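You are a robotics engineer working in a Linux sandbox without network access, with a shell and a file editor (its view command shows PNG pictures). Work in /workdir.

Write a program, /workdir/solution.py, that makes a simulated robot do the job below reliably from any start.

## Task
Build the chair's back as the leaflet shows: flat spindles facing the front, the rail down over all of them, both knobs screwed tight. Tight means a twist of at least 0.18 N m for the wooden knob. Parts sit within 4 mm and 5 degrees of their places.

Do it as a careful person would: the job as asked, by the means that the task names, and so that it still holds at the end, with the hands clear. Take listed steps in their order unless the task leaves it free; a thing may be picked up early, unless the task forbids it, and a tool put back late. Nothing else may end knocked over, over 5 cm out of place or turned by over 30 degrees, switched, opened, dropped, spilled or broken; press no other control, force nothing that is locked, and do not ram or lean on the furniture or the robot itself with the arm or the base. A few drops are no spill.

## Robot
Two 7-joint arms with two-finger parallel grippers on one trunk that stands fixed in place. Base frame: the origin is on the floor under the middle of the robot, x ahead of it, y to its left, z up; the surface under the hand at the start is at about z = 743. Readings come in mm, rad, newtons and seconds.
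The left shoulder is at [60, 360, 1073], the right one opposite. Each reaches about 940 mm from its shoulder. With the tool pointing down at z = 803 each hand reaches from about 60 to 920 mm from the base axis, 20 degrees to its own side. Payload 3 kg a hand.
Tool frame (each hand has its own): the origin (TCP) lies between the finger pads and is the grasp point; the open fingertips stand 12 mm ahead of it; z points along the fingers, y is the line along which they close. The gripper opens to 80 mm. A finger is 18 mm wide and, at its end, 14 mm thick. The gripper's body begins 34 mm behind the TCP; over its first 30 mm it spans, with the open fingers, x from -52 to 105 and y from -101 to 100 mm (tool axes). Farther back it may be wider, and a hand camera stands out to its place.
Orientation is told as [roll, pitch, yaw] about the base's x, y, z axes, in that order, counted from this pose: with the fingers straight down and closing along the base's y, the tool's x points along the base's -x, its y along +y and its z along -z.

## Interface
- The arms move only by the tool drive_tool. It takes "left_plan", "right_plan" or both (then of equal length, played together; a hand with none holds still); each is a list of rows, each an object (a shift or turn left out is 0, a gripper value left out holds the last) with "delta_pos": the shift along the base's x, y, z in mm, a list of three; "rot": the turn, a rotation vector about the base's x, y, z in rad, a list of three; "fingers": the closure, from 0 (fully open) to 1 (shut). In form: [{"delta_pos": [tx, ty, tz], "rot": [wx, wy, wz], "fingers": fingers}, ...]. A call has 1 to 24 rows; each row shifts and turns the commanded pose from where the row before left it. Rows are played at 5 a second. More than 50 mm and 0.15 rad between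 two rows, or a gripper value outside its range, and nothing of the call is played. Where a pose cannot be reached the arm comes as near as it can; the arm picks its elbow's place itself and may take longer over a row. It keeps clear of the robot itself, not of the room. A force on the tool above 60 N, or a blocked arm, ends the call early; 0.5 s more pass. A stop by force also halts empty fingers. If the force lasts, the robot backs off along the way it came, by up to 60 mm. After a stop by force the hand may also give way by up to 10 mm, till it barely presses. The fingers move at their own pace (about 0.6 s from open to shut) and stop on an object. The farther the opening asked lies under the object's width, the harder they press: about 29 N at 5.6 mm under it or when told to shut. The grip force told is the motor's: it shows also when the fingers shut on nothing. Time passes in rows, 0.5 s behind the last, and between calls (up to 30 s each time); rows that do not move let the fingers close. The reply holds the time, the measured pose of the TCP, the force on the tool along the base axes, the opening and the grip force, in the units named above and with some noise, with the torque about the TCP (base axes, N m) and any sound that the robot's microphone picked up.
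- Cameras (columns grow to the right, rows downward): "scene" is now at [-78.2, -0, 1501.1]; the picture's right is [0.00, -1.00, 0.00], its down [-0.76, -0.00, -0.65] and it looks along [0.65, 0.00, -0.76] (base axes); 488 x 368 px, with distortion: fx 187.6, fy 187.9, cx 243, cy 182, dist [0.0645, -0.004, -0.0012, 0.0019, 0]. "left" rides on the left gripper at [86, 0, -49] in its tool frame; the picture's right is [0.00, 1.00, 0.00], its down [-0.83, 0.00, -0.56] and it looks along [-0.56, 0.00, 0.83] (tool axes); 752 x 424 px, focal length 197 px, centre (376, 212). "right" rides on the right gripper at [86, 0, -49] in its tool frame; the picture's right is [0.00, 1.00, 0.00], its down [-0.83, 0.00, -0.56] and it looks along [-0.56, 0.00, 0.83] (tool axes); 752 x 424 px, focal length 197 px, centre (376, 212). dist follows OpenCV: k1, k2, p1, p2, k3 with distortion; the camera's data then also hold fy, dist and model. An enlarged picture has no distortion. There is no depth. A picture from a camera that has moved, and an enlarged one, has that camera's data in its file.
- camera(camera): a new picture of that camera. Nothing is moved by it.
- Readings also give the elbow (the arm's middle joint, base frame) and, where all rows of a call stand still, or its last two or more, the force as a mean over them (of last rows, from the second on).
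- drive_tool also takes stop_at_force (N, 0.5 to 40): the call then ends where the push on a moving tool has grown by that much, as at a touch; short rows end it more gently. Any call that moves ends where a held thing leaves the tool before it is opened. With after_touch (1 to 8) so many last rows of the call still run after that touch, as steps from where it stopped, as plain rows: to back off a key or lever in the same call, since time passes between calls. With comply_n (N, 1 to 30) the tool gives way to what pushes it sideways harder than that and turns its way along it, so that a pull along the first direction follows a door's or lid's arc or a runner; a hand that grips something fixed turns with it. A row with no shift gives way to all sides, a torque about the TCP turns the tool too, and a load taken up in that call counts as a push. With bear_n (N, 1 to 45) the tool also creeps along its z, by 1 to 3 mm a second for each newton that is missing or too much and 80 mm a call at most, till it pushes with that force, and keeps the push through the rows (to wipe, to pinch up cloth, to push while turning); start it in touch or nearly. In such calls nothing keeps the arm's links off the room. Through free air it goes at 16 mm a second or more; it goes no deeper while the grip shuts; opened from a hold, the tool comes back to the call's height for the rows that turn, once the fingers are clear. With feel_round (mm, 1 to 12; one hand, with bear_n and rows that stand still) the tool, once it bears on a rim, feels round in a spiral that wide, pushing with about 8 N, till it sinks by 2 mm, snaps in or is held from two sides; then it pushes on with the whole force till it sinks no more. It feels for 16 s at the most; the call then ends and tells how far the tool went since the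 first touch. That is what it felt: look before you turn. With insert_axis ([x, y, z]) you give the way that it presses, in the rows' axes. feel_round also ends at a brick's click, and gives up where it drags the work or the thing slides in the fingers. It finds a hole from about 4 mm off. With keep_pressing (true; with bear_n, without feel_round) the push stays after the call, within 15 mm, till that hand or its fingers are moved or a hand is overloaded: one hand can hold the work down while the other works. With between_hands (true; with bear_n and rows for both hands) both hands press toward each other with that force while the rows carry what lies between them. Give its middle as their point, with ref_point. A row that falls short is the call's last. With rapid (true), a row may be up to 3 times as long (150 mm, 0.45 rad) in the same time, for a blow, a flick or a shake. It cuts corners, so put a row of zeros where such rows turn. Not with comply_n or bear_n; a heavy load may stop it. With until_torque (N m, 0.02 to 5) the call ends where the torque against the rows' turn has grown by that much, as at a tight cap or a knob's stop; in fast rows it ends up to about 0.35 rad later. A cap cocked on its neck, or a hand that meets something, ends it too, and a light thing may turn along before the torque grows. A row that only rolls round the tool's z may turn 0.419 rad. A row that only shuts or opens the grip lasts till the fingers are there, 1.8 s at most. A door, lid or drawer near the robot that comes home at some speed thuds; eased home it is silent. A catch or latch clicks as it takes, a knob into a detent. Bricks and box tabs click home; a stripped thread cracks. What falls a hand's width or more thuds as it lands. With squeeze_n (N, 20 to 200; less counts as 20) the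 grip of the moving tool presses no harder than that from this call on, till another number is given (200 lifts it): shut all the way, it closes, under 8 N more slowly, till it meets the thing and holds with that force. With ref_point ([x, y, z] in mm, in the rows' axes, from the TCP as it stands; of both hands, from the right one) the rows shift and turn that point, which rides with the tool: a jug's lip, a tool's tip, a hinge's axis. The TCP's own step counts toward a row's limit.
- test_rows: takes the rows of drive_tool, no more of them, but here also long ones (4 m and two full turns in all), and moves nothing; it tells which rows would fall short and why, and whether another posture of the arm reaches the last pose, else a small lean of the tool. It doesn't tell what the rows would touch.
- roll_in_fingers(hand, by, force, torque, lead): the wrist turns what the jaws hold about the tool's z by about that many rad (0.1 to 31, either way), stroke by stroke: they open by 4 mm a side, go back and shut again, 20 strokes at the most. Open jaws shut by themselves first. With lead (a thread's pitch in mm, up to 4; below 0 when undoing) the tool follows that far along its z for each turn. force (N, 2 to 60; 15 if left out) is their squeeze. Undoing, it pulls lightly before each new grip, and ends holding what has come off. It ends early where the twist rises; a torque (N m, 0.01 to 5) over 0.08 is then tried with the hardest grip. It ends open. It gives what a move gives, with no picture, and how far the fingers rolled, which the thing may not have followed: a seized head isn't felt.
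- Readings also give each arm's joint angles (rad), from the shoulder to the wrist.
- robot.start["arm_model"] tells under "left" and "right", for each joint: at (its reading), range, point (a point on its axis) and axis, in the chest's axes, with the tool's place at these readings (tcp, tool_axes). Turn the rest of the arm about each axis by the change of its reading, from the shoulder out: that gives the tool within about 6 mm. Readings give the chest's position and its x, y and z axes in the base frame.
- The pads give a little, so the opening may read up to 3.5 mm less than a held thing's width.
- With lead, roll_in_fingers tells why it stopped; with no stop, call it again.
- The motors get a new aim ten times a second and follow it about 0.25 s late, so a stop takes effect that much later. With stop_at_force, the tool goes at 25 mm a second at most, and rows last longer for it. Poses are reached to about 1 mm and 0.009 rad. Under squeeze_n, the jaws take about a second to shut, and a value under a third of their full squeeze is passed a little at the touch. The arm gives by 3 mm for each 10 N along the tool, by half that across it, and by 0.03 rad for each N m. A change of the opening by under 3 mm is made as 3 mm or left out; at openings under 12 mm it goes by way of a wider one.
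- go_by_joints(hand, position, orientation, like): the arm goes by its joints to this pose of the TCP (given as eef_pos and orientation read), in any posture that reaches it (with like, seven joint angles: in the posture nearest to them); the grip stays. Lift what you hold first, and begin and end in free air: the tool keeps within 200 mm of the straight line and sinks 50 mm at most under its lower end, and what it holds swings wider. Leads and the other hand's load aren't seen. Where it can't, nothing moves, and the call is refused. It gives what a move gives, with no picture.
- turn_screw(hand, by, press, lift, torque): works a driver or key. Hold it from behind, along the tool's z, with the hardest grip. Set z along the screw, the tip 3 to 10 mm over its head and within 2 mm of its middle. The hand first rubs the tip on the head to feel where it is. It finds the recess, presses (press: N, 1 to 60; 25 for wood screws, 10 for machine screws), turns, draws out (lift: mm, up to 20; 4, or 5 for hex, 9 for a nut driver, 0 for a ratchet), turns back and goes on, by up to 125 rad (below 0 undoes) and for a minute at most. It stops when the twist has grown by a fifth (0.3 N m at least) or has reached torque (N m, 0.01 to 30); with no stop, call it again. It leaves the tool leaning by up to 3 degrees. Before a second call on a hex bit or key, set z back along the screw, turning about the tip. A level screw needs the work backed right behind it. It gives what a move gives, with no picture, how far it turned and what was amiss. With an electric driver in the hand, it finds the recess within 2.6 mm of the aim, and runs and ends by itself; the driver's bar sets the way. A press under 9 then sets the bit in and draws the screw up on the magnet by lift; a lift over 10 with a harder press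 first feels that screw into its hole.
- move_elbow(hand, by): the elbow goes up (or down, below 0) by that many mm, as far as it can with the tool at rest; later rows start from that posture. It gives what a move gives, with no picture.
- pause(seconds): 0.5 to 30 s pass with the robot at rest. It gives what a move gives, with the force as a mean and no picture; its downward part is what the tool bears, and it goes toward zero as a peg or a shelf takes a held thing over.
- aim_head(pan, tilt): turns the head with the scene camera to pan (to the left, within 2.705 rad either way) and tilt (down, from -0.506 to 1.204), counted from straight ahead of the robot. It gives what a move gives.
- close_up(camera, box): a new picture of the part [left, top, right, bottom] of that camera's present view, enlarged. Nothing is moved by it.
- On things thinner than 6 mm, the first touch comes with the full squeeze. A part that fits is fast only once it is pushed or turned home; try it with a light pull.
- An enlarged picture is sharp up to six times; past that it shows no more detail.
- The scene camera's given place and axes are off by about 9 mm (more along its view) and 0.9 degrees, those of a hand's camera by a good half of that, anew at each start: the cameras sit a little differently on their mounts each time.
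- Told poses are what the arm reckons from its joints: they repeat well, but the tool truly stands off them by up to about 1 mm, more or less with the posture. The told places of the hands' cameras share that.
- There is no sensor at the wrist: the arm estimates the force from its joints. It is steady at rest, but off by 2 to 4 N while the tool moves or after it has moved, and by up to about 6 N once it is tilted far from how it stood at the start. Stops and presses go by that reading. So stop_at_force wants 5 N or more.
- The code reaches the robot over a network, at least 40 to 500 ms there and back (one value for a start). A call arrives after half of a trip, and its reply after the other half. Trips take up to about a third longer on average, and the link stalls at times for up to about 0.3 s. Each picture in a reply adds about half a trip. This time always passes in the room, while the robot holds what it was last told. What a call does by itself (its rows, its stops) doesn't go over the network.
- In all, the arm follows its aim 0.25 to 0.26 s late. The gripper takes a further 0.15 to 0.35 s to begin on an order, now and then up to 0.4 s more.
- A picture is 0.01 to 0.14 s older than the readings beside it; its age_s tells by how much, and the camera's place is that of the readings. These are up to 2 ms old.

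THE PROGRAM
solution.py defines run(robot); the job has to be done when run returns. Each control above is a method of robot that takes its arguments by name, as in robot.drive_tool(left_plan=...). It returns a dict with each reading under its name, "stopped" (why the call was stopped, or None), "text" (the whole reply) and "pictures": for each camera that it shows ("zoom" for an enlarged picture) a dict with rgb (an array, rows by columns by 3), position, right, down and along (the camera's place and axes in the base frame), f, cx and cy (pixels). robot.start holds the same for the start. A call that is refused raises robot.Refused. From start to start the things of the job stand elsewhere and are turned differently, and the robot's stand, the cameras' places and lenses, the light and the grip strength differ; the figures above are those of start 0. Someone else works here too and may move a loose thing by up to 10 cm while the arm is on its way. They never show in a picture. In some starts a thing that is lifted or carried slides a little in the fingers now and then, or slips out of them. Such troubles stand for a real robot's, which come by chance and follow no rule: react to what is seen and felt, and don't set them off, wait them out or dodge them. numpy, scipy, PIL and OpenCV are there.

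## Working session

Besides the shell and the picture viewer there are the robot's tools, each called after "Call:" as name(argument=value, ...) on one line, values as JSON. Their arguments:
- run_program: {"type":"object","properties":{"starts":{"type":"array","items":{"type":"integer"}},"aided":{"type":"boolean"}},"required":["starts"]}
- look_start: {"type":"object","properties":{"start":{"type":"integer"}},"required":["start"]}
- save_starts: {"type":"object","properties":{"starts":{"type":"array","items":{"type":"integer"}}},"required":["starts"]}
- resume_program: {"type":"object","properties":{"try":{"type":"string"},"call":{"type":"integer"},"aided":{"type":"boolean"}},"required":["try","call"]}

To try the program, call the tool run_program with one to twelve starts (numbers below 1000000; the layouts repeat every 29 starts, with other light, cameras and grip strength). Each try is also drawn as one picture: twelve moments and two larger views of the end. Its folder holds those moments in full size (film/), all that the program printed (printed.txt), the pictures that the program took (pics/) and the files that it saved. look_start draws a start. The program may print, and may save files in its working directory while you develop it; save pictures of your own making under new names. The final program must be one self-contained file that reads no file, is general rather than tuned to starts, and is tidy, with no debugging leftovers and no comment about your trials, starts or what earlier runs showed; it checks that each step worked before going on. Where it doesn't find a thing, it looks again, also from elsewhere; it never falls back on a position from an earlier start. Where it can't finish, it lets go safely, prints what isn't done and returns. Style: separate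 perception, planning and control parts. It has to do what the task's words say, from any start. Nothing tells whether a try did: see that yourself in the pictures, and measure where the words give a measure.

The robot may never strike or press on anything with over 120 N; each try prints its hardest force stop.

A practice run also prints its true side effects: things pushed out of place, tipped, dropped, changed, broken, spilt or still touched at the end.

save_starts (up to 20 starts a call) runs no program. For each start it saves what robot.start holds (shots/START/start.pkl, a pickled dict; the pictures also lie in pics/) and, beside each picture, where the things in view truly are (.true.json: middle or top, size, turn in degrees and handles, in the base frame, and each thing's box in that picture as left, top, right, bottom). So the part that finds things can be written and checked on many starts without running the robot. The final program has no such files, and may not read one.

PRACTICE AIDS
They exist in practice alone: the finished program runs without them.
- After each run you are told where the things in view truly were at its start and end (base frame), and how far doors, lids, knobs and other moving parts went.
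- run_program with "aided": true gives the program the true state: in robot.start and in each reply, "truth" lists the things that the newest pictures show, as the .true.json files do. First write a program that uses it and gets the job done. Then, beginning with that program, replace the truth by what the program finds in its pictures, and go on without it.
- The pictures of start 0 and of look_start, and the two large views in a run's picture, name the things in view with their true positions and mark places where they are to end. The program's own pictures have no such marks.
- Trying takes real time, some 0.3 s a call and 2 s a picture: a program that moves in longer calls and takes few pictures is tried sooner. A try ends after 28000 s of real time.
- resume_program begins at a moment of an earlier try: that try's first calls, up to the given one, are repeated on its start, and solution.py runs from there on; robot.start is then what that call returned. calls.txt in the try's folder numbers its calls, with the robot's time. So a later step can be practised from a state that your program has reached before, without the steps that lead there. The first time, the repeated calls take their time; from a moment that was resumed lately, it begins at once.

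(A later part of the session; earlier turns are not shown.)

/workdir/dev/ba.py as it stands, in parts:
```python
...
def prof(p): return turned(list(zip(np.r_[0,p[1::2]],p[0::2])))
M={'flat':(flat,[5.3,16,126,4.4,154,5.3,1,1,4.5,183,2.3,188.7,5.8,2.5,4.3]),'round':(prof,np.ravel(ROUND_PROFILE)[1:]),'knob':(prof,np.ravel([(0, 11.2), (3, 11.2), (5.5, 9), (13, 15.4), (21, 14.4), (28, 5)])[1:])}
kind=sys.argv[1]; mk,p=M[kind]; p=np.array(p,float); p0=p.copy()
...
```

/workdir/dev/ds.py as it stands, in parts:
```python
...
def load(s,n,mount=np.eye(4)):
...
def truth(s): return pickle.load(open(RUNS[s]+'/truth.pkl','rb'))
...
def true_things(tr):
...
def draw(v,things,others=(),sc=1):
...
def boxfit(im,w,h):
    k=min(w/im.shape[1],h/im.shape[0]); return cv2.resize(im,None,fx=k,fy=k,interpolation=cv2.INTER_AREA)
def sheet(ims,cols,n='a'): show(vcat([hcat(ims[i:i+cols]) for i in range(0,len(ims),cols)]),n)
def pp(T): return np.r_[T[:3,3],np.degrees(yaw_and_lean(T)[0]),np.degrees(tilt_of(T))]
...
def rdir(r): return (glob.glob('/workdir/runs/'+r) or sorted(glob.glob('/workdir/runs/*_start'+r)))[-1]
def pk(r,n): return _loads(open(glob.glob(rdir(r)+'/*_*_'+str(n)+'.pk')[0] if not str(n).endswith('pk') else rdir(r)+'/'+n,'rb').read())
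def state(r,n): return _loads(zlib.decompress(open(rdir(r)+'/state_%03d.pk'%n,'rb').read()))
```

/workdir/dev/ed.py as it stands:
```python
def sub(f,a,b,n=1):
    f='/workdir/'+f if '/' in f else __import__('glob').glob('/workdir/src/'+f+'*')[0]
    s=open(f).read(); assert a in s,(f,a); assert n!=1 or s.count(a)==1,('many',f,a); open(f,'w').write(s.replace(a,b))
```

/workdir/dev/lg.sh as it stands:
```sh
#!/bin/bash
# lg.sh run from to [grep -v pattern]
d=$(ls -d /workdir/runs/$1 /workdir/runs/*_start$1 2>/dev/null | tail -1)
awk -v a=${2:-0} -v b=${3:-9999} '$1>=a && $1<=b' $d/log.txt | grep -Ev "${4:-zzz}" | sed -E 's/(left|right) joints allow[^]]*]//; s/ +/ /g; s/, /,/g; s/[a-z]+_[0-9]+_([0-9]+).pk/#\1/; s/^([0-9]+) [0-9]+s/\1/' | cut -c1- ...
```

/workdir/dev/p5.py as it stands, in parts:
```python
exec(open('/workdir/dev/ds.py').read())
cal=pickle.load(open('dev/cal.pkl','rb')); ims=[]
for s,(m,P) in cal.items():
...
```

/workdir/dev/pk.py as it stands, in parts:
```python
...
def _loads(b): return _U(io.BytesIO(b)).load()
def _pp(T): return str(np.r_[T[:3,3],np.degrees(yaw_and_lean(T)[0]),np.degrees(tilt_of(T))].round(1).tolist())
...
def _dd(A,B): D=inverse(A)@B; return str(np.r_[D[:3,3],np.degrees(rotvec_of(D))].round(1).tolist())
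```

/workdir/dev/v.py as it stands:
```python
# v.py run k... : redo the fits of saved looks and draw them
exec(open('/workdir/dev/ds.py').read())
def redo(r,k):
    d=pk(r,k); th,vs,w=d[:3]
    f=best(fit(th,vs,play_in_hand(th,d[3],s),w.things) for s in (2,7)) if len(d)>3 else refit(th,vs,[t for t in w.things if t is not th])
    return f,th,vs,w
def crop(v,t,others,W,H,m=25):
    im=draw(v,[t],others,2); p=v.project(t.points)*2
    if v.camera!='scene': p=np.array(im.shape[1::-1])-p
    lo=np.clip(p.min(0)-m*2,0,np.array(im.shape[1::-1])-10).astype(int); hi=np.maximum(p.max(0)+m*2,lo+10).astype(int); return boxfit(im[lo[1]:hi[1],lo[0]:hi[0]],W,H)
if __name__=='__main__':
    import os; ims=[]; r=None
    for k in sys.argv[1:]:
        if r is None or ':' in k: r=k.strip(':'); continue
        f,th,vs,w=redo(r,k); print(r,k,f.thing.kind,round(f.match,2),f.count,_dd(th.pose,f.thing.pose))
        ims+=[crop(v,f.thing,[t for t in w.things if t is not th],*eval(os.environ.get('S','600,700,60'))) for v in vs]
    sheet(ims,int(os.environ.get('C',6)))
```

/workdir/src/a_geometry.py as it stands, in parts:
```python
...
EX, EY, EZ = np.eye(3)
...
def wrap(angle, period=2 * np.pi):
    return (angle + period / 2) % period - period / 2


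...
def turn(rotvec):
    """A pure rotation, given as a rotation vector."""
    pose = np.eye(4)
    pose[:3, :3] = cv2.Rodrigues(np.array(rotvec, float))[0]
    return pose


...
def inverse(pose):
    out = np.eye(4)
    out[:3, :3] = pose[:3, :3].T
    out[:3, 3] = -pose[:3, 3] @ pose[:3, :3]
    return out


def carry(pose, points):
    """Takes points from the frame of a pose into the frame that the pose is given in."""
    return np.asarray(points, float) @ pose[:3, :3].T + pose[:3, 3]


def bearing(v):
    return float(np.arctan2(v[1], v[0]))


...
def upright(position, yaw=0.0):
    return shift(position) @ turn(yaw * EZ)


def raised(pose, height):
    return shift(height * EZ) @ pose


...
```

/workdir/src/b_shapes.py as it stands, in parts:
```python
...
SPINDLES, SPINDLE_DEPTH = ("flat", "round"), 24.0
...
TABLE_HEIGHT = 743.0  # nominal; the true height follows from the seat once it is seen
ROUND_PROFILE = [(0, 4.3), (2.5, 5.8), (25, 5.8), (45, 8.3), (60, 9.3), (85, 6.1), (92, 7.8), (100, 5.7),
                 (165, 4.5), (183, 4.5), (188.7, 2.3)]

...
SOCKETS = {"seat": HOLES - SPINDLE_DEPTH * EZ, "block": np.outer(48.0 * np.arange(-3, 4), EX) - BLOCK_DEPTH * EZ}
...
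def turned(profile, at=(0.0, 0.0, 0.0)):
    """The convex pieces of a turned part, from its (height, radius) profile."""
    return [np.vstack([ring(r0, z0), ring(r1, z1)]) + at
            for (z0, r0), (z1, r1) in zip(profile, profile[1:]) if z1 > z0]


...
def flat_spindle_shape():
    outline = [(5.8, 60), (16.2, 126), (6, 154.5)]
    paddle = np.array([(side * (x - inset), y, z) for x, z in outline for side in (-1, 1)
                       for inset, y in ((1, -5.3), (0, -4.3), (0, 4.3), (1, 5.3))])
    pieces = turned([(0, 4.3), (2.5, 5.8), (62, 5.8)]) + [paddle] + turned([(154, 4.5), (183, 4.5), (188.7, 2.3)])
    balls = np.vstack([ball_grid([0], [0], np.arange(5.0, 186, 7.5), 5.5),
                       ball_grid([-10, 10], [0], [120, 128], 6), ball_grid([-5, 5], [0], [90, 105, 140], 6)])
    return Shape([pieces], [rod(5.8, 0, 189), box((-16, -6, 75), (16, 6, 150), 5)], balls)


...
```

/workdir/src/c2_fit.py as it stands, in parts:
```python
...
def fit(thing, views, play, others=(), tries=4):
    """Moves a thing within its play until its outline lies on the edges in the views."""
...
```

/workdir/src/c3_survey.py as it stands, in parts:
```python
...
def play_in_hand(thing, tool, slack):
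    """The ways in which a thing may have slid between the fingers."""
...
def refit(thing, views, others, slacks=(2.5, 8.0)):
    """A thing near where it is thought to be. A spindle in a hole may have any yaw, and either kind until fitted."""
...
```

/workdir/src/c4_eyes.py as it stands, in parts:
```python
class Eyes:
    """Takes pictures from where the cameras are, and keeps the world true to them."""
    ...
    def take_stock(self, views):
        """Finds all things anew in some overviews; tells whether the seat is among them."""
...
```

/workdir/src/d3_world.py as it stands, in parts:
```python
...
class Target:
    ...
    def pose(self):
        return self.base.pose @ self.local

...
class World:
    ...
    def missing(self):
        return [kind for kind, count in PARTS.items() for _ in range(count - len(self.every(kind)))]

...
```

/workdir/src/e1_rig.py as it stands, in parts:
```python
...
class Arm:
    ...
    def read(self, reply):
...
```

```bash
cd /workdir && dev/lg.sh 0 74 135 '\{\}|locate seat' | head -40; dev/lg.sh 3 225 300 '\{\}|.rapid.: True\}' | cut -c1-160
```

```text
76 inhand flat True 0.74/141 [-0.4,-0.0,-1.5,-0.1,0.0,0.0] 1 #14
78 . {'stop_at_force': 12} ('l','[485,139,946,67,0,-4]',945.7,9.2,[-0.1,0.5,2.7],[-0.04,-0.06,-0.01]) stopped in row 1 (left hand): the force on the tool changed by as much as was asked; the
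82 inhand flat True 0.78/139 [-0.1,2.6,0.1,0.7,0.1,-0.9] 1 #16
84 . {'stop_at_force': 12} ('l','[483,138,956,68,0,-3]',956.1,9.2,[-0.8,-1.6,0.7],[0.09,-0.1,0.13]) stopped in row 1 (left hand): the force on the tool changed by as much as was asked; the c
88 inhand flat True 0.79/143 [0.0,-0.1,0.0,-0.1,0.2,-1.6] 1 #18
90 . {'stop_at_force': 12} ('l','[484,139,944,70,-1,-3]',944.5,9.2,[-1.4,0.5,1.4],[0.03,-0.05,0.18]) stopped in row 1 (left hand): the force on the tool changed by as much as was asked; the 
91 TROUBLE the flat spindle does not go down
112 stock True missing [] sel flh bll ros0 ros1 ros2 ros3 fls4 fls5 knl knl ral #19 16cpu
112 se[486.8,148.5,777.8,4.9,0.0] bl[601.5,-284.6,778.4,12.7,0.0] kn[389.2,404.5,743.9,0.0,0.0] kn[612.7,406.8,743.9,0.0,0.0] ra[501.5,298.2,743.6,2.3,0.0]
112 PUT left flat fitted 1 [404,142,938,-110,0,-3] 937.9
115 inhand flat True 0.80/137 [1.2,-0.5,1.7,0.5,-0.9,0.6] 1 #21
117 . {'stop_at_force': 12} ('l','[403,137,940,-111,0,-2]',940.5,9.2,[0.0,-2.0,-1.8],[0.07,-0.08,0.15]) stopped in row 1 (left hand): the force on the tool changed by as much as was asked; t
121 inhand flat True 0.82/136 [-1.5,-1.4,0.4,-0.1,0.4,-1.7] 1 #23
123 . {'stop_at_force': 12} ('l','[402,138,940,-109,0,-3]',940.3,9.2,[-1.8,-2.1,0.9],[-0.06,-0.27,0.11]) stopped in row 1 (left hand): the force on the tool changed by as much as was asked; 
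125 go failed left [403,138,977,-109,0,-3] at [402,138,969,-109,-1,-3] [0.63,-0.26,-0.07,2.66,0.04,0.75,-1.37]
125 TROUBLE a move fell short (out of reach)
226 PUT left rail fitted 0 [460,166,951,6,0,0] 951.4
227 elbow left [-0.61,-0.46,1.02,2.46,0.47,0.99,0.2] [17.0,244.1,1374.8]
229 locate seat True 0.88/95 [-2.0,-0.4,0.1,0.0,0.0,0.2] #54
231 inhand rail True 0.73/330 [0.3,-0.2,-3.7,-0.1,0.2,-0.2] 3 #55
233 . {'stop_at_force': 12} ('l','[458,165,954,6,0,0]',954.4,26.2,[-2.2,0.2,1.5],[0.12,0.1,0.25]) 
237 locate rail True 0.77/149 [-0.8,-0.2,0.3,0.0,0.0,-0.2] #56
237 -> fitted [456.8,165.3,928.8,6.1,0.0]
237 TAKE left knob loose None None [514,371,763,30,0,0] at 18 w 30.0
240 locate knob True 0.93/172 [-0.0,-0.2,0.1,0.0,0.0,0.0] #57
242 . {'stop_at_force': 10} ('l','[515,371,764,30,0,0]',763.5,50.2,[-2.2,0.4,-1.1],[-0.04,-0.15,0.06]) 
244 PUT left knob fitted 1 [639,144,990,21,0,0] 989.5
247 locate seat True 0.73/88 [3.2,0.5,0.2,0.0,0.0,-0.2] #58
247 inhand knob True 0.81/114 [-1.0,-0.9,-0.7,-1.6,2.3,-0.0] 1 #59
249 . {'stop_at_force': 12} ('l','[644,145,996,21,0,-3]',996.2,29.2,[-1.8,-0.9,-1.1],[0.16,-0.18,0.05]) stopped in row 1 (left hand): the force on the tool chan
253 locate seat True 0.72/95 [-0.2,-0.3,0.3,0.0,0.0,-0.0] #60
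253 inhand knob True 0.79/119 [-0.2,-0.1,0.2,-0.1,-0.8,0.0] 1 #61
255 . {'stop_at_force': 12} ('l','[642,144,990,21,0,-2]',990.5,29.2,[-1.1,1.4,5.9],[0.16,0.01,0.1]) 
259 locate knob True 0.92/167 [-0.1,-0.8,0.3,0.0,0.0,0.0] #62
259 -> fitted [641.7,143.3,971.8,-8.9,0.0]
259 SCREW right [642,143,990,81,0,0] 1.9
263 locate knob True 0.89/167 [0.6,-0.9,0.0,0.0,0.0,0.0] #63
264 . {'stop_at_force': 10} ('r','[640,143,988,81,0,0]',987.7,42.0,[0.0,-0.2,0.9],[0.13,0.08,-0.07]) 
267 . {'rapid': True,'until_torque': 0.35} ('r','[642,141,987,-28,0,0]',987.0,29.2,[2.8,-3.9,-1.2],[0.0,0.3,0.01]) 
271 . {'rapid': True,'until_torque': 0.35} ('r','[640,142,987,-28,0,0]',987.2,29.4,[-3.4,-3.3,1.7],[-0.06,-0.06,-0.08]) 
275 . {'rapid': True,'until_torque': 0.35} ('r','[640,142,986,-28,0,0]',986.3,29.4,[-2.2,-1.3,-1.0],[0.27,-0.09,0.04]) 
279 . {'rapid': True,'until_torque': 0.35} ('r','[640,142,986,138,0,0]',986.1,29.4,[0.2,-1.5,0.6],[0.1,0.17,-0.1]) stopped in row 5 (right hand): the torque gre
283 . {'rapid': True,'until_torque': 0.35} ('r','[641,144,988,-28,0,0]',987.9,29.4,[-1.2,4.2,0.9],[0.05,0.0,-0.1]) 
287 . {'rapid': True,'until_torque': 0.35} ('r','[643,142,988,-28,0,0]',987.5,29.4,[0.6,2.2,0.6],[-0.08,-0.24,-0.02]) 
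291 . {'rapid': True,'until_torque': 0.35} ('r','[643,142,986,-28,0,0]',986.3,29.2,[1.6,1.9,-0.5],[0.15,-0.25,-0.01]) 
295 . {'rapid': True,'until_torque': 0.35} ('r','[643,142,985,-28,0,0]',985.4,29.2,[4.2,1.1,-1.1],[0.24,0.07,0.02]) 
299 . {'rapid': True,'until_torque': 0.35} ('r','[643,142,985,-28,0,0]',985.2,29.2,[3.2,2.0,-1.1],[0.06,0.07,-0.05]) 
```

```bash
cd /workdir && python3 - <<'EOF'
exec(open('dev/ed.py').read())
sub('b_','''[(0, 4.3), (2.5, 5.8), (25, 5.8), (45, 8.3), (60, 9.3), (85, 6.1), (92, 7.8), (100, 5.7),
                 (165, 4.5), (183, 4.5), (188.7, 2.3)]''','''[(0, 4.4), (3, 5.9), (25, 5.8), (45, 8.3), (61, 9.45), (85, 6.0), (91.8, 7.9), (100, 5.73),
                 (165, 4.52), (183, 4.55), (188.3, 2.4)]''')
sub('b_','''    outline = [(5.8, 60), (16.2, 126), (6, 154.5)]
    paddle = np.array([(side * (x - inset), y, z) for x, z in outline for side in (-1, 1)
                       for inset, y in ((1, -5.3), (0, -4.3), (0, 4.3), (1, 5.3))])
    pieces = turned([(0, 4.3), (2.5, 5.8), (62, 5.8)]) + [paddle] + turned([(154, 4.5), (183, 4.5), (188.7, 2.3)])
''','''    quarter = np.array([(4.87, 4.45, 62), (15.96, 4.45, 126.5), (3.95, 4.45, 154.3),
                        (4.15, 5.3, 62), (15.25, 5.3, 126.5), (3.25, 5.3, 153.6)])
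    paddle = np.vstack([quarter * (x, y, 1) for x in (-1, 1) for y in (-1, 1)])
    pieces = turned([(0, 4.4), (3, 5.88), (64, 5.88)]) + [paddle] + turned([(152, 4.54), (183, 4.54), (188.3, 2.4)])
''')
sub('b_','[(0, 11.2), (3, 11.2), (5.5, 9), (13, 15.4), (21, 14.4), (28, 5)]','[(0, 11.1), (3, 10.9), (5.5, 8.9), (14.4, 15.4), (21.6, 14.2), (28.2, 5.9)]')
EOF
cat > dev/t5.py <<'EOF'
__name__='x'
exec(open('/workdir/dev/v.py').read())
r=sys.argv[1]
for f in sorted(glob.glob(rdir(r)+'/[lh][oa]*_*.pk'),key=lambda f:int(f.split('_')[-1][:-3]))[:int(sys.argv[2])]:
    d=_loads(open(f,'rb').read()); th,vs,w=d[:3]; ot=[t for t in w.things if t is not th]; k=f.split('_')[-1][:-3]
    if th.kind not in SPINDLES or len(vs)>1: continue
    if len(d)>3:
        g=fit(th,vs,play_in_hand(th,d[3],4),ot); G=inverse(d[3])@g.thing.pose
        print(k,'hand',th.kind,round(g.match,2),'tenon',carry(G,(0,0,177)),'foot',G[:3,3],'yaw %.1f'%pp(g.thing.pose)[3])
    elif th.base:
        H=carry(th.base.pose,SOCKETS[th.base.kind][th.place]); th.pose=upright(H,bearing(th.pose[:3,0])); a=refit(th,vs,ot,[2.5]); b=refit(th,vs,ot,[.5])
        print(k,th.base.kind,th.place,a.thing.kind,round(a.match,2),a.thing.pose[:3,3]-H,pp(a.thing.pose)[3:],'|',round(b.match,2),pp(b.thing.pose)[3:],'cam %.0f'%np.degrees(wrap(bearing(carry(inverse(b.thing.pose),vs[0].eye)),np.pi)))
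EOF
export OMP_NUM_THREADS=1; python3 dev/t5.py 0 21 > /tmp/a.txt & python3 dev/t5.py 3 42; wait; cat /tmp/a.txt
```

```text
7 hand flat 0.9 tenon [-2.68  0.16 -0.11] foot [ -0.15  -0.   176.88] yaw -174.9
8 seat 3 flat 0.91 [ 0.14 -0.52 -0.3 ] [-178.18    0.09] | 0.91 [-178.39    0.13] cam -82
9 seat 3 flat 0.91 [ 0.17 -0.3  -0.13] [-178.43    0.11] | 0.9 [-179.64    0.09] cam -76
11 hand flat 0.91 tenon [ 0.2  -0.73  0.46] foot [  1.11  -0.41 177.45] yaw -175.0
12 seat 5 flat 0.9 [-0.02  0.52  0.14] [-169.57    0.06] | 0.91 [-169.36    0.07] cam -74
14 block 5 flat 0.88 [ 1.18 -0.21 -0.06] [97.35  0.09] | 0.89 [98.02  0.33] cam 78
16 hand flat 0.92 tenon [-2.76 -0.44 -0.7 ] foot [  0.62  -0.22 176.27] yaw -175.7
17 seat 1 flat 0.92 [ 0.01  0.38 -0.07] [-172.98    0.17] | 0.92 [-173.04    0.1 ] cam 71
18 seat 1 flat 0.9 [ 0.45 -0.31 -0.04] [-176.15    0.02] | 0.91 [-176.25    0.1 ] cam -35
20 hand flat 0.91 tenon [-0.51 -0.16  1.36] foot [  5.08   1.79 178.26] yaw -172.8
22 hand flat 0.9 tenon [-0.44 -0.03  1.08] foot [  6.49   0.32 177.95] yaw -173.5
23 seat 3 flat 0.91 [ 0.26 -0.23 -0.08] [-173.97    0.26] | 0.91 [-174.05    0.19] cam -42
25 block 4 flat 0.91 [ 1.35 -0.07  0.15] [76.03  0.26] | 0.91 [75.8   0.37] cam 79
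27 hand flat 0.87 tenon [-4.16  0.09  0.16] foot [  0.54   0.01 177.1 ] yaw -174.1
29 hand flat 0.87 tenon [-3.35 -0.54 -1.16] foot [  1.03  -0.5  175.78] yaw -177.8
30 seat 1 flat 0.92 [-0.34 -0.02 -0.09] [176.97   0.16] | 0.92 [176.82   0.14] cam 78
32 block 3 round 0.93 [ 0.03 -0.03  0.65] [6.78 0.2 ] | 0.93 [6.78 0.21] cam 43
34 hand round 0.93 tenon [-1.65 -0.84  0.11] foot [  1.01  -0.84 177.09] yaw 6.5
35 seat 0 round 0.92 [-0.42 -0.11 -0.24] [6.14 0.22] | 0.92 [6.14 0.26] cam 44
37 block 2 round 0.92 [ 0.16 -0.13  0.76] [6.78 0.33] | 0.93 [6.78 0.35] cam 44
39 hand round 0.93 tenon [-2.03 -0.36 -0.05] foot [  0.03  -0.44 176.93] yaw 6.0
40 seat 4 round 0.93 [ 0.21  0.09 -0.25] [6.27 0.21] | 0.93 [6.27 0.21] cam 43
42 block 1 round 0.91 [1.53 0.45 0.12] [6.68 0.21] | 0.9 [6.68 0.36] cam -28
44 hand round 0.93 tenon [ 0.34 -0.1   0.52] foot [  0.98  -0.55 177.52] yaw 21.2
4 block 6 flat 0.91 [ 0.88  0.27 -0.07] [-50.9    0.03] | 0.9 [-51.38   0.31] cam 75
6 hand flat 0.91 tenon [-1.27  1.59  0.47] foot [  2.17   1.56 177.43] yaw 3.2
7 seat 1 flat 0.89 [ 1.34  0.32 -0.52] [1.78 0.42] | 0.89 [2.05 0.29] cam 79
8 seat 1 flat 0.88 [ 2.1   0.9  -0.42] [0.69 0.4 ] | 0.8 [1.72 0.21] cam 52
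9 seat 1 flat 0.9 [-0.46  0.66  0.45] [-1.53  0.23] | 0.9 [-1.71  0.18] cam 1
10 seat 1 flat 0.91 [ 1.1   0.95 -0.36] [0.52 0.06] | 0.87 [0.25 0.35] cam 61
12 hand flat 0.88 tenon [-5.54  0.49  3.26] foot [  1.47   0.31 180.12] yaw 1.9
14 hand flat 0.87 tenon [-5.69  0.74  3.65] foot [  2.2    0.56 180.47] yaw 4.6
16 hand flat 0.88 tenon [-6.36  0.81  3.64] foot [ -0.1    1.84 180.52] yaw 3.7
18 hand flat 0.89 tenon [-6.24  0.59  3.43] foot [  0.09   1.75 180.31] yaw 3.4
21 hand flat 0.91 tenon [-3.44  1.08  1.44] foot [  0.16   0.27 178.4 ] yaw -172.8
23 hand flat 0.92 tenon [-2.34  0.85  1.1 ] foot [  1.85   1.01 178.05] yaw -173.9
```

```bash
cd /workdir && S=300,760,50 python3 dev/v.py 0 6 12 3: 11 20 27 && dev/lg.sh 0 66 73 | cut -c1-120; dev/lg.sh 3 128 139 | cut -c1-120
```

```text
0 6 flat 0.91 130 [-2.3, -1.7, -0.5, -1.1, 0.3, -1.8]
0 12 flat 0.88 137 [-1.9, -0.5, -3.6, -2.1, 1.4, -3.9]
3 11 flat 0.91 127 [1.7, -3.3, -0.3, -1.0, -0.3, -1.0]
3 20 flat 0.91 116 [3.1, -2.1, -1.3, -0.9, -1.1, 0.9]
3 27 flat 0.88 125 [0.5, 0.4, -0.5, 1.6, -0.5, -0.7]
66 locate flat True 0.71/92 [1.6,2.9,-0.3,1.0,-0.4,2.1] #10
67 . {} ('l','[400,130,964,60,0,-1]',963.8,30.4,[-0.9,1.4,1.0],[-0.06,-0.03,0.04]) 
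68 . {'stop_at_force': 10} ('l','[400,130,932,60,0,-1]',931.6,30.4,[1.2,1.0,1.2],[-0.18,0.09,0.09]) 
69 . {} ('l','[400,130,932,60,0,-1]',931.6,9.2,[1.3,1.0,1.2],[-0.18,0.09,0.09]) 
70 . {} ('l','[400,131,976,60,0,-1]',976.3,9.2,[-0.1,0.4,-1.5],[-0.18,-0.03,0.02]) 
70 PUT left flat fitted 3 [486,148,931,65,0,0] 931.4
71 . {} ('l','[486,147,973,65,0,0]',972.8,9.2,[-1.0,-0.3,2.2],[0.05,-0.15,-0.01]) 
73 locate seat True 0.85/188 [1.6,1.2,-0.7,0.0,0.0,-0.2] #11
73 inhand flat True 0.71/128 [-1.6,0.3,-5.9,-2.9,2.0,-2.5] 1 #12
128 . {} ('l','[419,601,1190,-63,0,-12]',1190.3,29.8,[-1.6,0.0,0.6],[0.35,-0.25,-0.13]) 
129 . {} ('r','[520,-232,979,-26,0,0]',978.8,29.8,[0.4,-0.9,-1.2],[0.14,0.05,0.01]) 
131 locate block True 0.85/73 [-0.2,0.6,-0.1,0.0,0.0,-0.1] #24
131 locate flat True 0.76/97 [0.2,-3.4,-0.1,-0.8,-0.1,4.0] #25
132 . {} ('r','[520,-232,961,-22,0,-1]',961.3,29.8,[-1.0,-0.7,1.2],[0.14,0.06,0.09]) 
133 . {'stop_at_force': 10} ('r','[520,-232,929,-22,0,-1]',928.7,29.8,[-0.1,-2.4,1.6],[0.27,0.05,0.18]) 
134 . {} ('r','[521,-232,929,-22,0,-1]',928.8,9.0,[0.0,-2.3,1.7],[0.28,0.05,0.17]) 
135 . {} ('r','[520,-232,974,-22,0,-1]',973.6,9.0,[-1.2,-2.2,-0.4],[0.41,0.1,-0.01]) 
135 PUT right flat fitted 1 [374,146,931,81,0,0] 931.1
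136 . {} ('r','[372,147,971,81,0,0]',970.7,9.0,[-1.5,-1.8,-0.6],[0.35,-0.05,0.08]) 
138 locate seat True 0.86/202 [-1.2,0.4,-0.3,0.0,0.0,0.1] #26
138 inhand flat True 0.77/124 [0.5,0.7,0.9,1.3,-0.6,4.7] 1 #27
139 . {} ('r','[370,144,970,76,0,-1]',969.9,9.0,[-1.0,-1.7,-0.6],[0.19,0.11,0.02]) 
```

View /workdir/view/a.png

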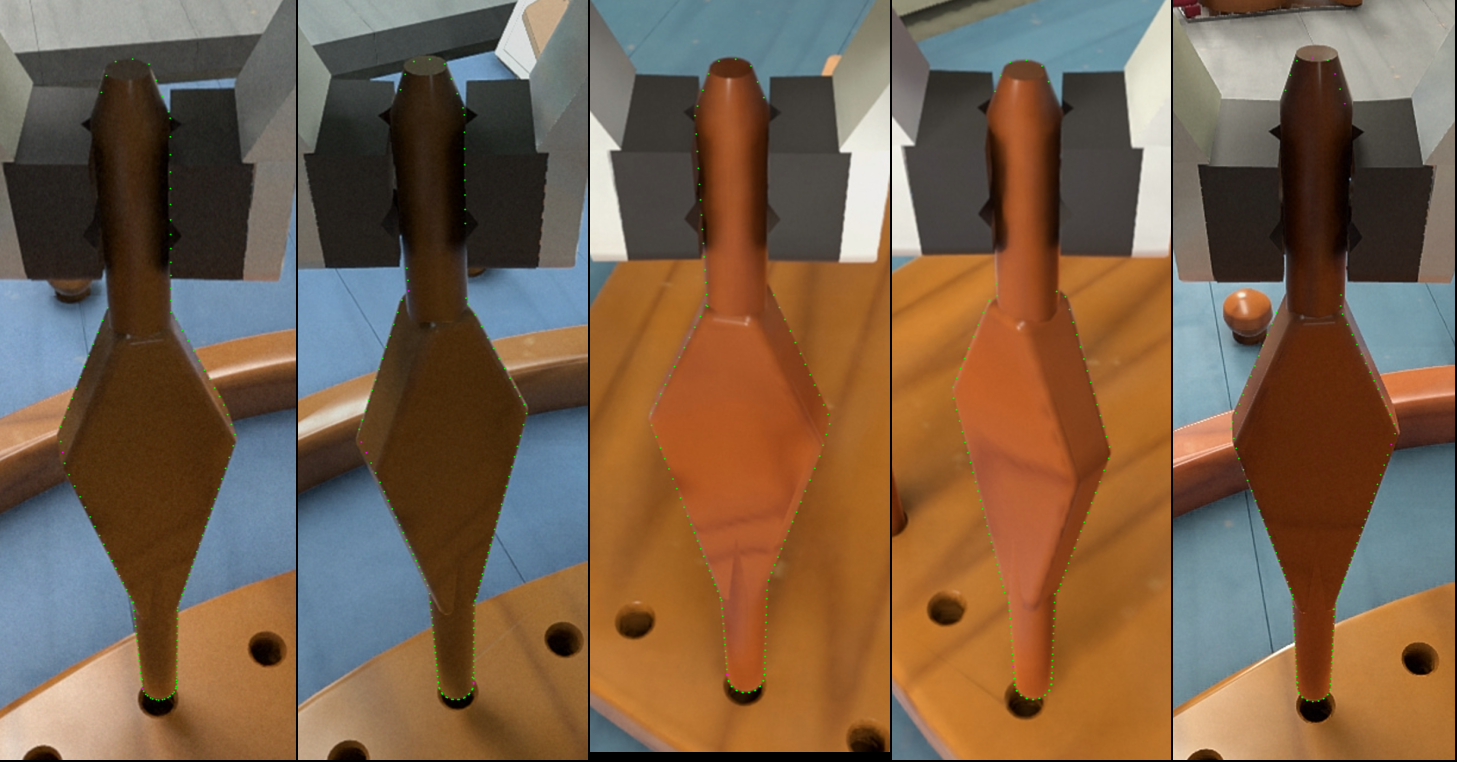

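```bash
cd /workdir && cat > dev/t6.py <<'EOF'
__name__='x'
exec(open('/workdir/dev/v.py').read())
cal=pickle.load(open('dev/cal.pkl','rb'))
for s,(m,P) in cal.items():
    th,_=true_things(truth(s)); v=load(s,'sp1',m); T=v.d['tool']
    f=min([t for t in th if t.kind=='flat'],key=lambda t:np.linalg.norm((t.middle-T[:3,3])[:2]))
    if np.linalg.norm((f.middle-T[:3,3])[:2])>10: continue
    g=replace(f,pose=raised(f.pose,1)@turn(.12*EZ)); a=refit(g,[v],[t for t in th if t is not f],[1.5])
    vs=[load(s,n,m) for n in ('s_scene','s_left','s_right')]; b=refit(g,vs,[t for t in th if t is not f],[1.5])
    print(s,a.thing.kind,round(a.match,2),_dd(f.pose,a.thing.pose),'cam %.0f'%np.degrees(wrap(bearing(carry(inverse(f.pose),v.eye)),np.pi)),'| survey',b.thing.kind,round(b.match,2),_dd(f.pose,b.thing.pose))
EOF
python3 dev/t6.py > /tmp/a.txt &
cat > dev/t7.py <<'EOF'
__name__='x'
exec(open('/workdir/dev/v.py').read())
ims=[]
for k in (54,58,60):
    f,th,vs,w=redo('3',k); print(f.match,_dd(th.pose,f.thing.pose)); ims.append(boxfit(draw(vs[0],[f.thing]+[t for t in w.things if t.state=='held'],[t for t in w.things if t is not th],2),640,500))
f,th,vs,w=redo('3',55); print(f.match,_dd(th.pose,f.thing.pose))
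ims=ims[:2]+[boxfit(draw(v,[f.thing,w.seat],[t for t in w.things if t is not th],2),640,500) for v in vs[1:]]
sheet(ims,2)
EOF
python3 dev/t7.py; wait; cat /tmp/a.txt
```

```text
0.8959916044076248 [-1.8, -0.4, 0.1, 0.0, 0.0, 0.2]
0.7466258787673355 [3.3, 0.6, 0.2, 0.0, 0.0, -0.2]
0.7264139689042666 [-0.1, -0.2, 0.2, 0.0, 0.0, -0.0]
0.7385981137918923 [0.3, -0.3, -3.8, -0.1, 0.2, -0.3]
9 flat 0.69 [0.4, 0.3, 1.4, -0.1, -0.1, -0.6] cam 2 | survey flat 0.74 [0.9, 0.7, 1.7, 0.2, -0.2, 2.2]
15 flat 0.72 [-0.0, 1.8, 1.1, -0.0, -0.0, -0.2] cam 2 | survey flat 0.72 [0.8, 1.5, 1.3, 0.5, -0.2, 10.0]
24 flat 0.78 [-3.1, -0.7, 1.3, -0.1, 1.2, 1.8] cam -2 | survey flat 0.69 [2.9, 0.4, 0.8, 0.0, -0.5, 1.8]
30 flat 0.85 [-2.9, -1.4, 1.6, -0.2, 1.6, 0.1] cam 2 | survey flat 0.76 [3.1, 1.7, -0.4, 0.1, -0.3, 5.6]
31 flat 0.71 [0.2, 0.3, 1.4, 0.0, -0.3, -0.1] cam -2 | survey flat 0.69 [-1.5, 0.3, 0.8, 0.2, 0.0, 7.4]
36 flat 0.74 [0.2, -0.3, 0.9, -0.1, -0.1, 0.3] cam -2 | survey flat 0.74 [1.0, 1.3, 0.4, 0.4, -0.3, 5.2]
41 flat 0.71 [-0.2, -0.5, 1.0, -0.1, -0.1, 1.7] cam -2 | survey flat 0.77 [0.0, -0.3, 1.2, -0.1, -0.1, 3.5]
45 flat 0.84 [-1.0, -1.0, 0.9, 0.1, 0.3, -0.3] cam -1 | survey flat 0.77 [-0.1, 0.1, 0.6, 0.3, -0.5, -3.2]
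48 flat 0.78 [-0.1, -0.7, 1.4, -0.2, 0.1, -1.0] cam -2 | survey flat 0.83 [0.6, 0.9, 1.0, 0.2, -0.4, 17.5]
52 flat 0.76 [-0.5, -0.6, 1.1, 0.0, 0.3, -0.2] cam 2 | survey flat 0.63 [1.4, -0.0, 1.3, 0.4, -0.5, 1.4]
62 flat 0.74 [-1.5, -0.3, 1.7, -0.1, 0.5, 0.4] cam 1 | survey flat 0.7 [1.0, 1.0, 1.4, 0.3, -0.3, 6.8]
64 flat 0.72 [0.2, -0.2, 1.4, 0.1, -0.3, -0.6] cam -3 | survey flat 0.74 [1.2, 0.7, 1.5, 0.3, -0.4, 2.8]
80 flat 0.79 [0.0, 0.4, 1.1, 0.2, 0.1, 1.4] cam -3 | survey flat 0.74 [-0.7, 0.3, 0.2, 0.1, 0.0, 2.5]
97 flat 0.72 [-0.1, 0.1, 1.1, 0.0, -0.2, -0.2] cam 1 | survey flat 0.72 [-0.9, 0.1, 1.2, 0.1, -0.1, 3.7]
```

View /workdir/view/a.png

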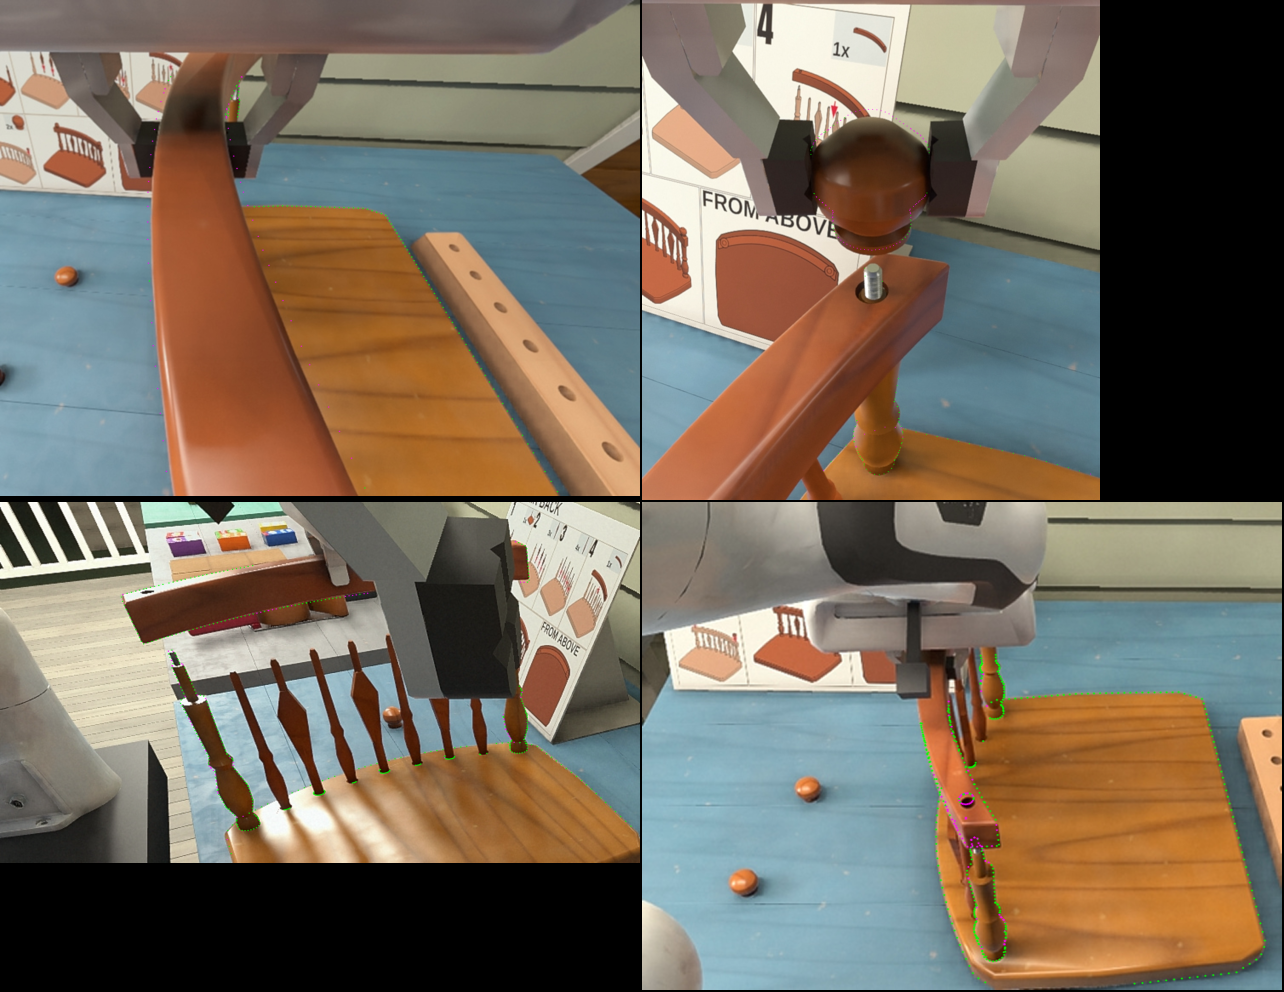

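```bash
cd /workdir && dev/lg.sh 3 300 399 '\{\}|.rapid.: True\}' | sed -E "s/\{'rapid.*35\}//; s/\(right hand.*//" | cut -c1-130; grep -i -E "sound|click|crack|thud" runs/012_start*/log.txt | cut -c1-40,150-400 | head; dev/lg.sh 0 150 420 '^[0-9]+ [0-9]+s      \.|locate seat|inhand|se\[' | cut -c1-150 | tail -22; tail -12 runs/012_start0/log.txt | grep -A1 solution
```

```text
303 .  ('r','[644,142,985,-28,0,0]',984.8,29.0,[0.2,-2.2,3.5],[0.03,0.0,-0.21]) 
307 .  ('r','[642,142,984,7,0,0]',983.8,29.2,[-0.2,-2.7,1.4],[0.68,0.02,-0.26]) stopped in row 11 
311 .  ('r','[642,142,984,-176,0,0]',983.9,29.0,[-0.5,-2.0,-1.5],[0.3,0.16,0.02]) stopped in row 3 
315 locate knob True 0.91/167 [1.3,0.8,-0.2,0.0,0.0,0.0] #64
315 TAKE left knob loose None None [372,407,762,30,0,16] at 19 w 30.0
319 locate knob True 0.94/186 [0.0,0.0,0.2,0.0,0.0,0.0] #65
321 . {'stop_at_force': 10} ('l','[372,407,763,30,0,16]',763.1,51.0,[1.7,1.4,-1.2],[-0.02,0.19,0.11]) 
323 PUT left knob fitted 0 [288,106,990,6,0,16] 990.0
326 locate seat True 0.73/91 [0.2,-1.3,-0.6,0.0,0.0,-0.4] #66
326 inhand knob True 0.90/134 [0.5,0.3,-0.2,0.0,-1.0,-0.0] 1 #67
328 . {'stop_at_force': 12} ('l','[287,106,996,6,1,17]',995.8,29.0,[0.6,0.3,-0.1],[-0.04,0.08,0.15]) stopped in row 1 (left hand):
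332 locate seat True 0.71/75 [0.3,-0.1,0.1,0.0,0.0,0.0] #68
332 inhand knob True 0.89/134 [0.1,-0.3,0.4,-0.2,-0.1,-0.0] 1 #69
334 . {'stop_at_force': 12} ('l','[288,106,990,6,1,17]',989.7,29.0,[0.9,0.4,1.4],[-0.09,0.03,0.28]) stopped in row 1 (left hand): 
338 locate knob True 0.89/185 [0.7,0.4,-0.2,0.0,0.0,0.0] #70
338 -> fitted [289.1,106.2,970.7,-24.2,0.0]
338 SCREW right [289,106,989,104,0,0] 1.9
340 elbow right [-0.39,-0.37,1.43,2.2,0.42,1.04,-1.01] [-3.0,-244.9,1372.0]
342 locate knob True 0.93/167 [0.1,-0.6,0.6,0.0,0.0,0.0] #71
343 . {'stop_at_force': 10} ('r','[289,106,990,104,0,0]',989.5,42.0,[-1.0,-1.5,-0.2],[0.21,-0.03,-0.01]) 
346 .  ('r','[288,107,990,-5,0,1]',989.6,29.4,[-2.0,1.2,0.1],[0.11,0.12,-0.1]) 
350 .  ('r','[289,106,989,-5,0,0]',989.0,29.2,[-0.2,-1.0,1.1],[0.07,0.2,-0.14]) 
354 .  ('r','[289,106,988,-5,0,1]',987.9,29.2,[-0.4,-1.7,-0.4],[0.21,0.27,-0.03]) 
358 .  ('r','[288,106,988,-5,0,1]',987.5,29.0,[-0.8,-2.4,2.1],[0.24,0.23,0.02]) 
362 .  ('r','[289,106,987,-5,0,0]',987.2,29.0,[-3.0,-2.9,2.8],[0.23,0.19,-0.07]) 
366 .  ('r','[288,106,987,-5,0,0]',986.6,29.4,[-1.4,-0.5,2.1],[0.05,0.21,-0.04]) 
370 .  ('r','[289,106,986,-5,0,0]',985.9,29.4,[-1.7,-2.8,2.4],[0.18,-0.01,-0.11]) 
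374 .  ('r','[289,106,985,-5,0,1]',985.0,29.4,[-2.8,-1.1,0.5],[0.04,0.1,0.13]) 
378 .  ('r','[289,106,985,-5,0,0]',984.9,29.0,[-1.9,-3.3,3.5],[0.29,0.27,0.1]) 
382 .  ('r','[289,106,984,-5,0,1]',983.9,29.2,[-1.1,-1.0,0.0],[-0.16,0.29,0.17]) 
386 .  ('r','[289,106,983,-5,0,0]',983.4,29.2,[0.3,0.9,-0.9],[-0.2,0.18,0.38]) 
390 .  ('r','[289,106,983,-4,0,0]',982.7,29.0,[-0.6,-0.8,0.5],[0.01,0.09,-0.33]) stopped in row 12 
394 .  ('r','[289,105,982,126,0,0]',982.4,29.2,[-3.8,0.4,-0.3],[0.0,-0.19,-0.21]) stopped in row 7 
398 locate knob True 0.92/164 [1.1,-0.1,0.8,0.0,0.0,0.0] #72
399 END sel bll rof rof rof rof flf flf knt knt raf flf real 1101 cpu 51
runs/012_start0/log.txt:326 362s      . -581, 1194, 58, 0, -11]', 1194.2, 0.0, [-1.3, -0.8, 0.1], [0.08, -0.02, -0.09]) left joints allow a turn about the tool's z of: [3.142, -3.665] right joints allow a turn about the tool's z of: [3.665, -3.142] heard: thud stopped in row 9 (right hand)
runs/012_start0/log.txt:327 362s      . ow a turn about the tool's z of: [2.967, -3.84] heard: thud, thud
246 PUT right flat fitted 3 [488,159,932,94,0,-1] 932.5
270 TROUBLE the flat spindle does not go down
291 stock True missing [] sel flf1 flh bll ros0 ros1 ros2 ros3 fls4 knl knl ral #61 13cpu
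291 PUT right flat standing 4 [532,156,935,96,0,-1] 935.0
315 TROUBLE the flat spindle does not go down
326 go failed left [420,600,1190,-63,0,-11] at [422,581,1196,-58,0,-11] [0.35,-0.64,-0.75,2.19,-0.24,1.4,-1.29]
326 go failed right [420,-600,1190,63,0,-11] at [421,-581,1194,58,0,-11] [0.23,-0.58,-0.68,2.2,-0.17,1.39,-1.35]
326 TROUBLE the flat spindle has slipped out of the right hand
348 stock True missing ['flat','flat'] sel bll ros0 ros1 ros2 ros3 fls4 knl knl ral #70 19cpu
357 stock True missing ['flat'] sel bll ros0 ros1 ros2 ros3 fls4 knl knl ral fll #71 31cpu
366 stock True missing [] sel bll ros0 ros1 ros2 ros3 fls4 knl knl ral fll fll #72 36cpu
366 TAKE right flat standing block 4 [648,-274,931,-22,0,0] at 177 w 9.0
370 locate block True 0.86/77 [-0.2,-0.5,-0.6,0.0,0.0,-0.1] #73
370 locate flat True 0.73/89 [-1.4,-4.0,-0.2,-0.8,0.3,-4.5] #74
374 PUT right flat fitted 1 [379,151,931,76,0,0] 931.3
375 go failed right [379,151,972,76,0,0] at [419,87,972,61,0,0] [0.75,0.19,0.15,2.09,-0.04,0.86,-0.14]
375 TROUBLE the flat spindle has slipped out of the right hand
396 stock True missing ['flat','flat','flat'] sel bll ros0 ros1 ros2 ros3 knl knl ral #75 33cpu
397 elbow left [1.83,-0.31,-1.72,1.53,-0.3,1.57,-0.39] [167.0,445.0,1369.8]
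405 stock True missing ['flat','flat','flat'] sel bll ros0 ros1 ros2 ros3 knl knl ral #76 48cpu
414 Traceback (most recent call last):
414 END sel bll ros ros ros ros real 1010 cpu 285
  File "solution.py", line 574, in <genexpr>
    return best(settle(thing, views, play, others, start, rng) for start in starts[:tries])
--
  File "solution.py", line 559, in settle
    change = np.linalg.solve((rates.T * weight) @ rates + np.eye(6), (rates.T * weight) @ offsets - amounts)
```

```bash
cd /workdir && python3 - <<'EOF'
import re
L=open('runs/012_start3/log.txt').read().split('\n')
for i,l in enumerate(L):
    if 'until_torque' in l:
        g=lambda l:eval(re.search(r"\('[rl]'.*?\]\)",l).group(0))
        print(l.split()[0],[g(L[i+k])[5][2] for k in (-2,-1,0,1)],'stop' if 'stopped' in l else '',end=' | ')
EOF
cat > dev/vs.py <<'EOF'
# vs.py run k : redo take_stock and draw
__name__='x'
exec(open('/workdir/dev/v.py').read())
_,vs,w=pk(sys.argv[1],sys.argv[2]); print(_pp(w.seat.pose)); t=time.time(); r=Eyes(None,w).take_stock(vs); print(r,round(time.time()-t),w.missing(),*[t.kind[:2]+t.state[0]+(_pp(t.pose) if t.state=='loose' else str(t.place)) for t in w.things])
sel=[int(x) for x in sys.argv[3:]] or range(min(len(vs),6))
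sheet([boxfit(draw(vs[i],w.things,w.things),800,560) for i in sel],2)
EOF
python3 dev/vs.py 0 70 0 1 3 4
```

```text
267 [-0.03, 0.09, 0.01, 0.06]  | 271 [-0.08, -0.07, -0.08, -0.09]  | 275 [-0.01, 0.2, 0.04, -0.07]  | 279 [-0.01, -0.28, -0.1, -0.13] stop | 283 [-0.02, -0.03, -0.1, 0.0]  | 287 [-0.1, -0.07, -0.02, -0.06]  | 291 [-0.1, 0.08, -0.01, -0.02]  | 295 [0.0, -0.11, 0.02, -0.07]  | 299 [-0.01, 0.03, -0.05, -0.04]  | 303 [-0.01, 0.12, -0.21, -0.04]  | 307 [-0.16, -0.08, -0.26, -0.06] stop | 311 [0.06, -0.14, 0.02, 0.05] stop | 346 [-0.21, -0.18, -0.1, -0.1]  | 350 [-0.09, -0.06, -0.14, -0.04]  | 354 [0.03, 0.03, -0.03, -0.05]  | 358 [0.1, 0.07, 0.02, -0.01]  | 362 [-0.01, -0.1, -0.07, -0.04]  | 366 [-0.05, -0.05, -0.04, -0.02]  | 370 [-0.08, -0.14, -0.11, -0.03]  | 374 [-0.07, -0.06, 0.13, 0.1]  | 378 [-0.05, -0.06, 0.1, 0.09]  | 382 [-0.01, 0.05, 0.17, -0.01]  | 386 [0.06, 0.12, 0.38, 0.01]  | 390 [0.02, 0.11, -0.33, -0.04] stop | 394 [-0.01, 0.0, -0.21, 0.0] stop | [486.2, 164.1, 777.2, 3.4, 0.0]
True 17 ['flat'] sel[487.8, 164.1, 778.4, 3.2, 0.0] flf1 bll[601.7, -284.6, 778.6, 12.8, 0.0] ros0 ros1 ros2 ros3 fls4 knl[389.1, 404.6, 743.3, 0.0, 0.0] knl[612.8, 407.0, 743.6, 0.0, 0.0] ral[501.2, 298.1, 743.8, 2.4, 0.0]
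```

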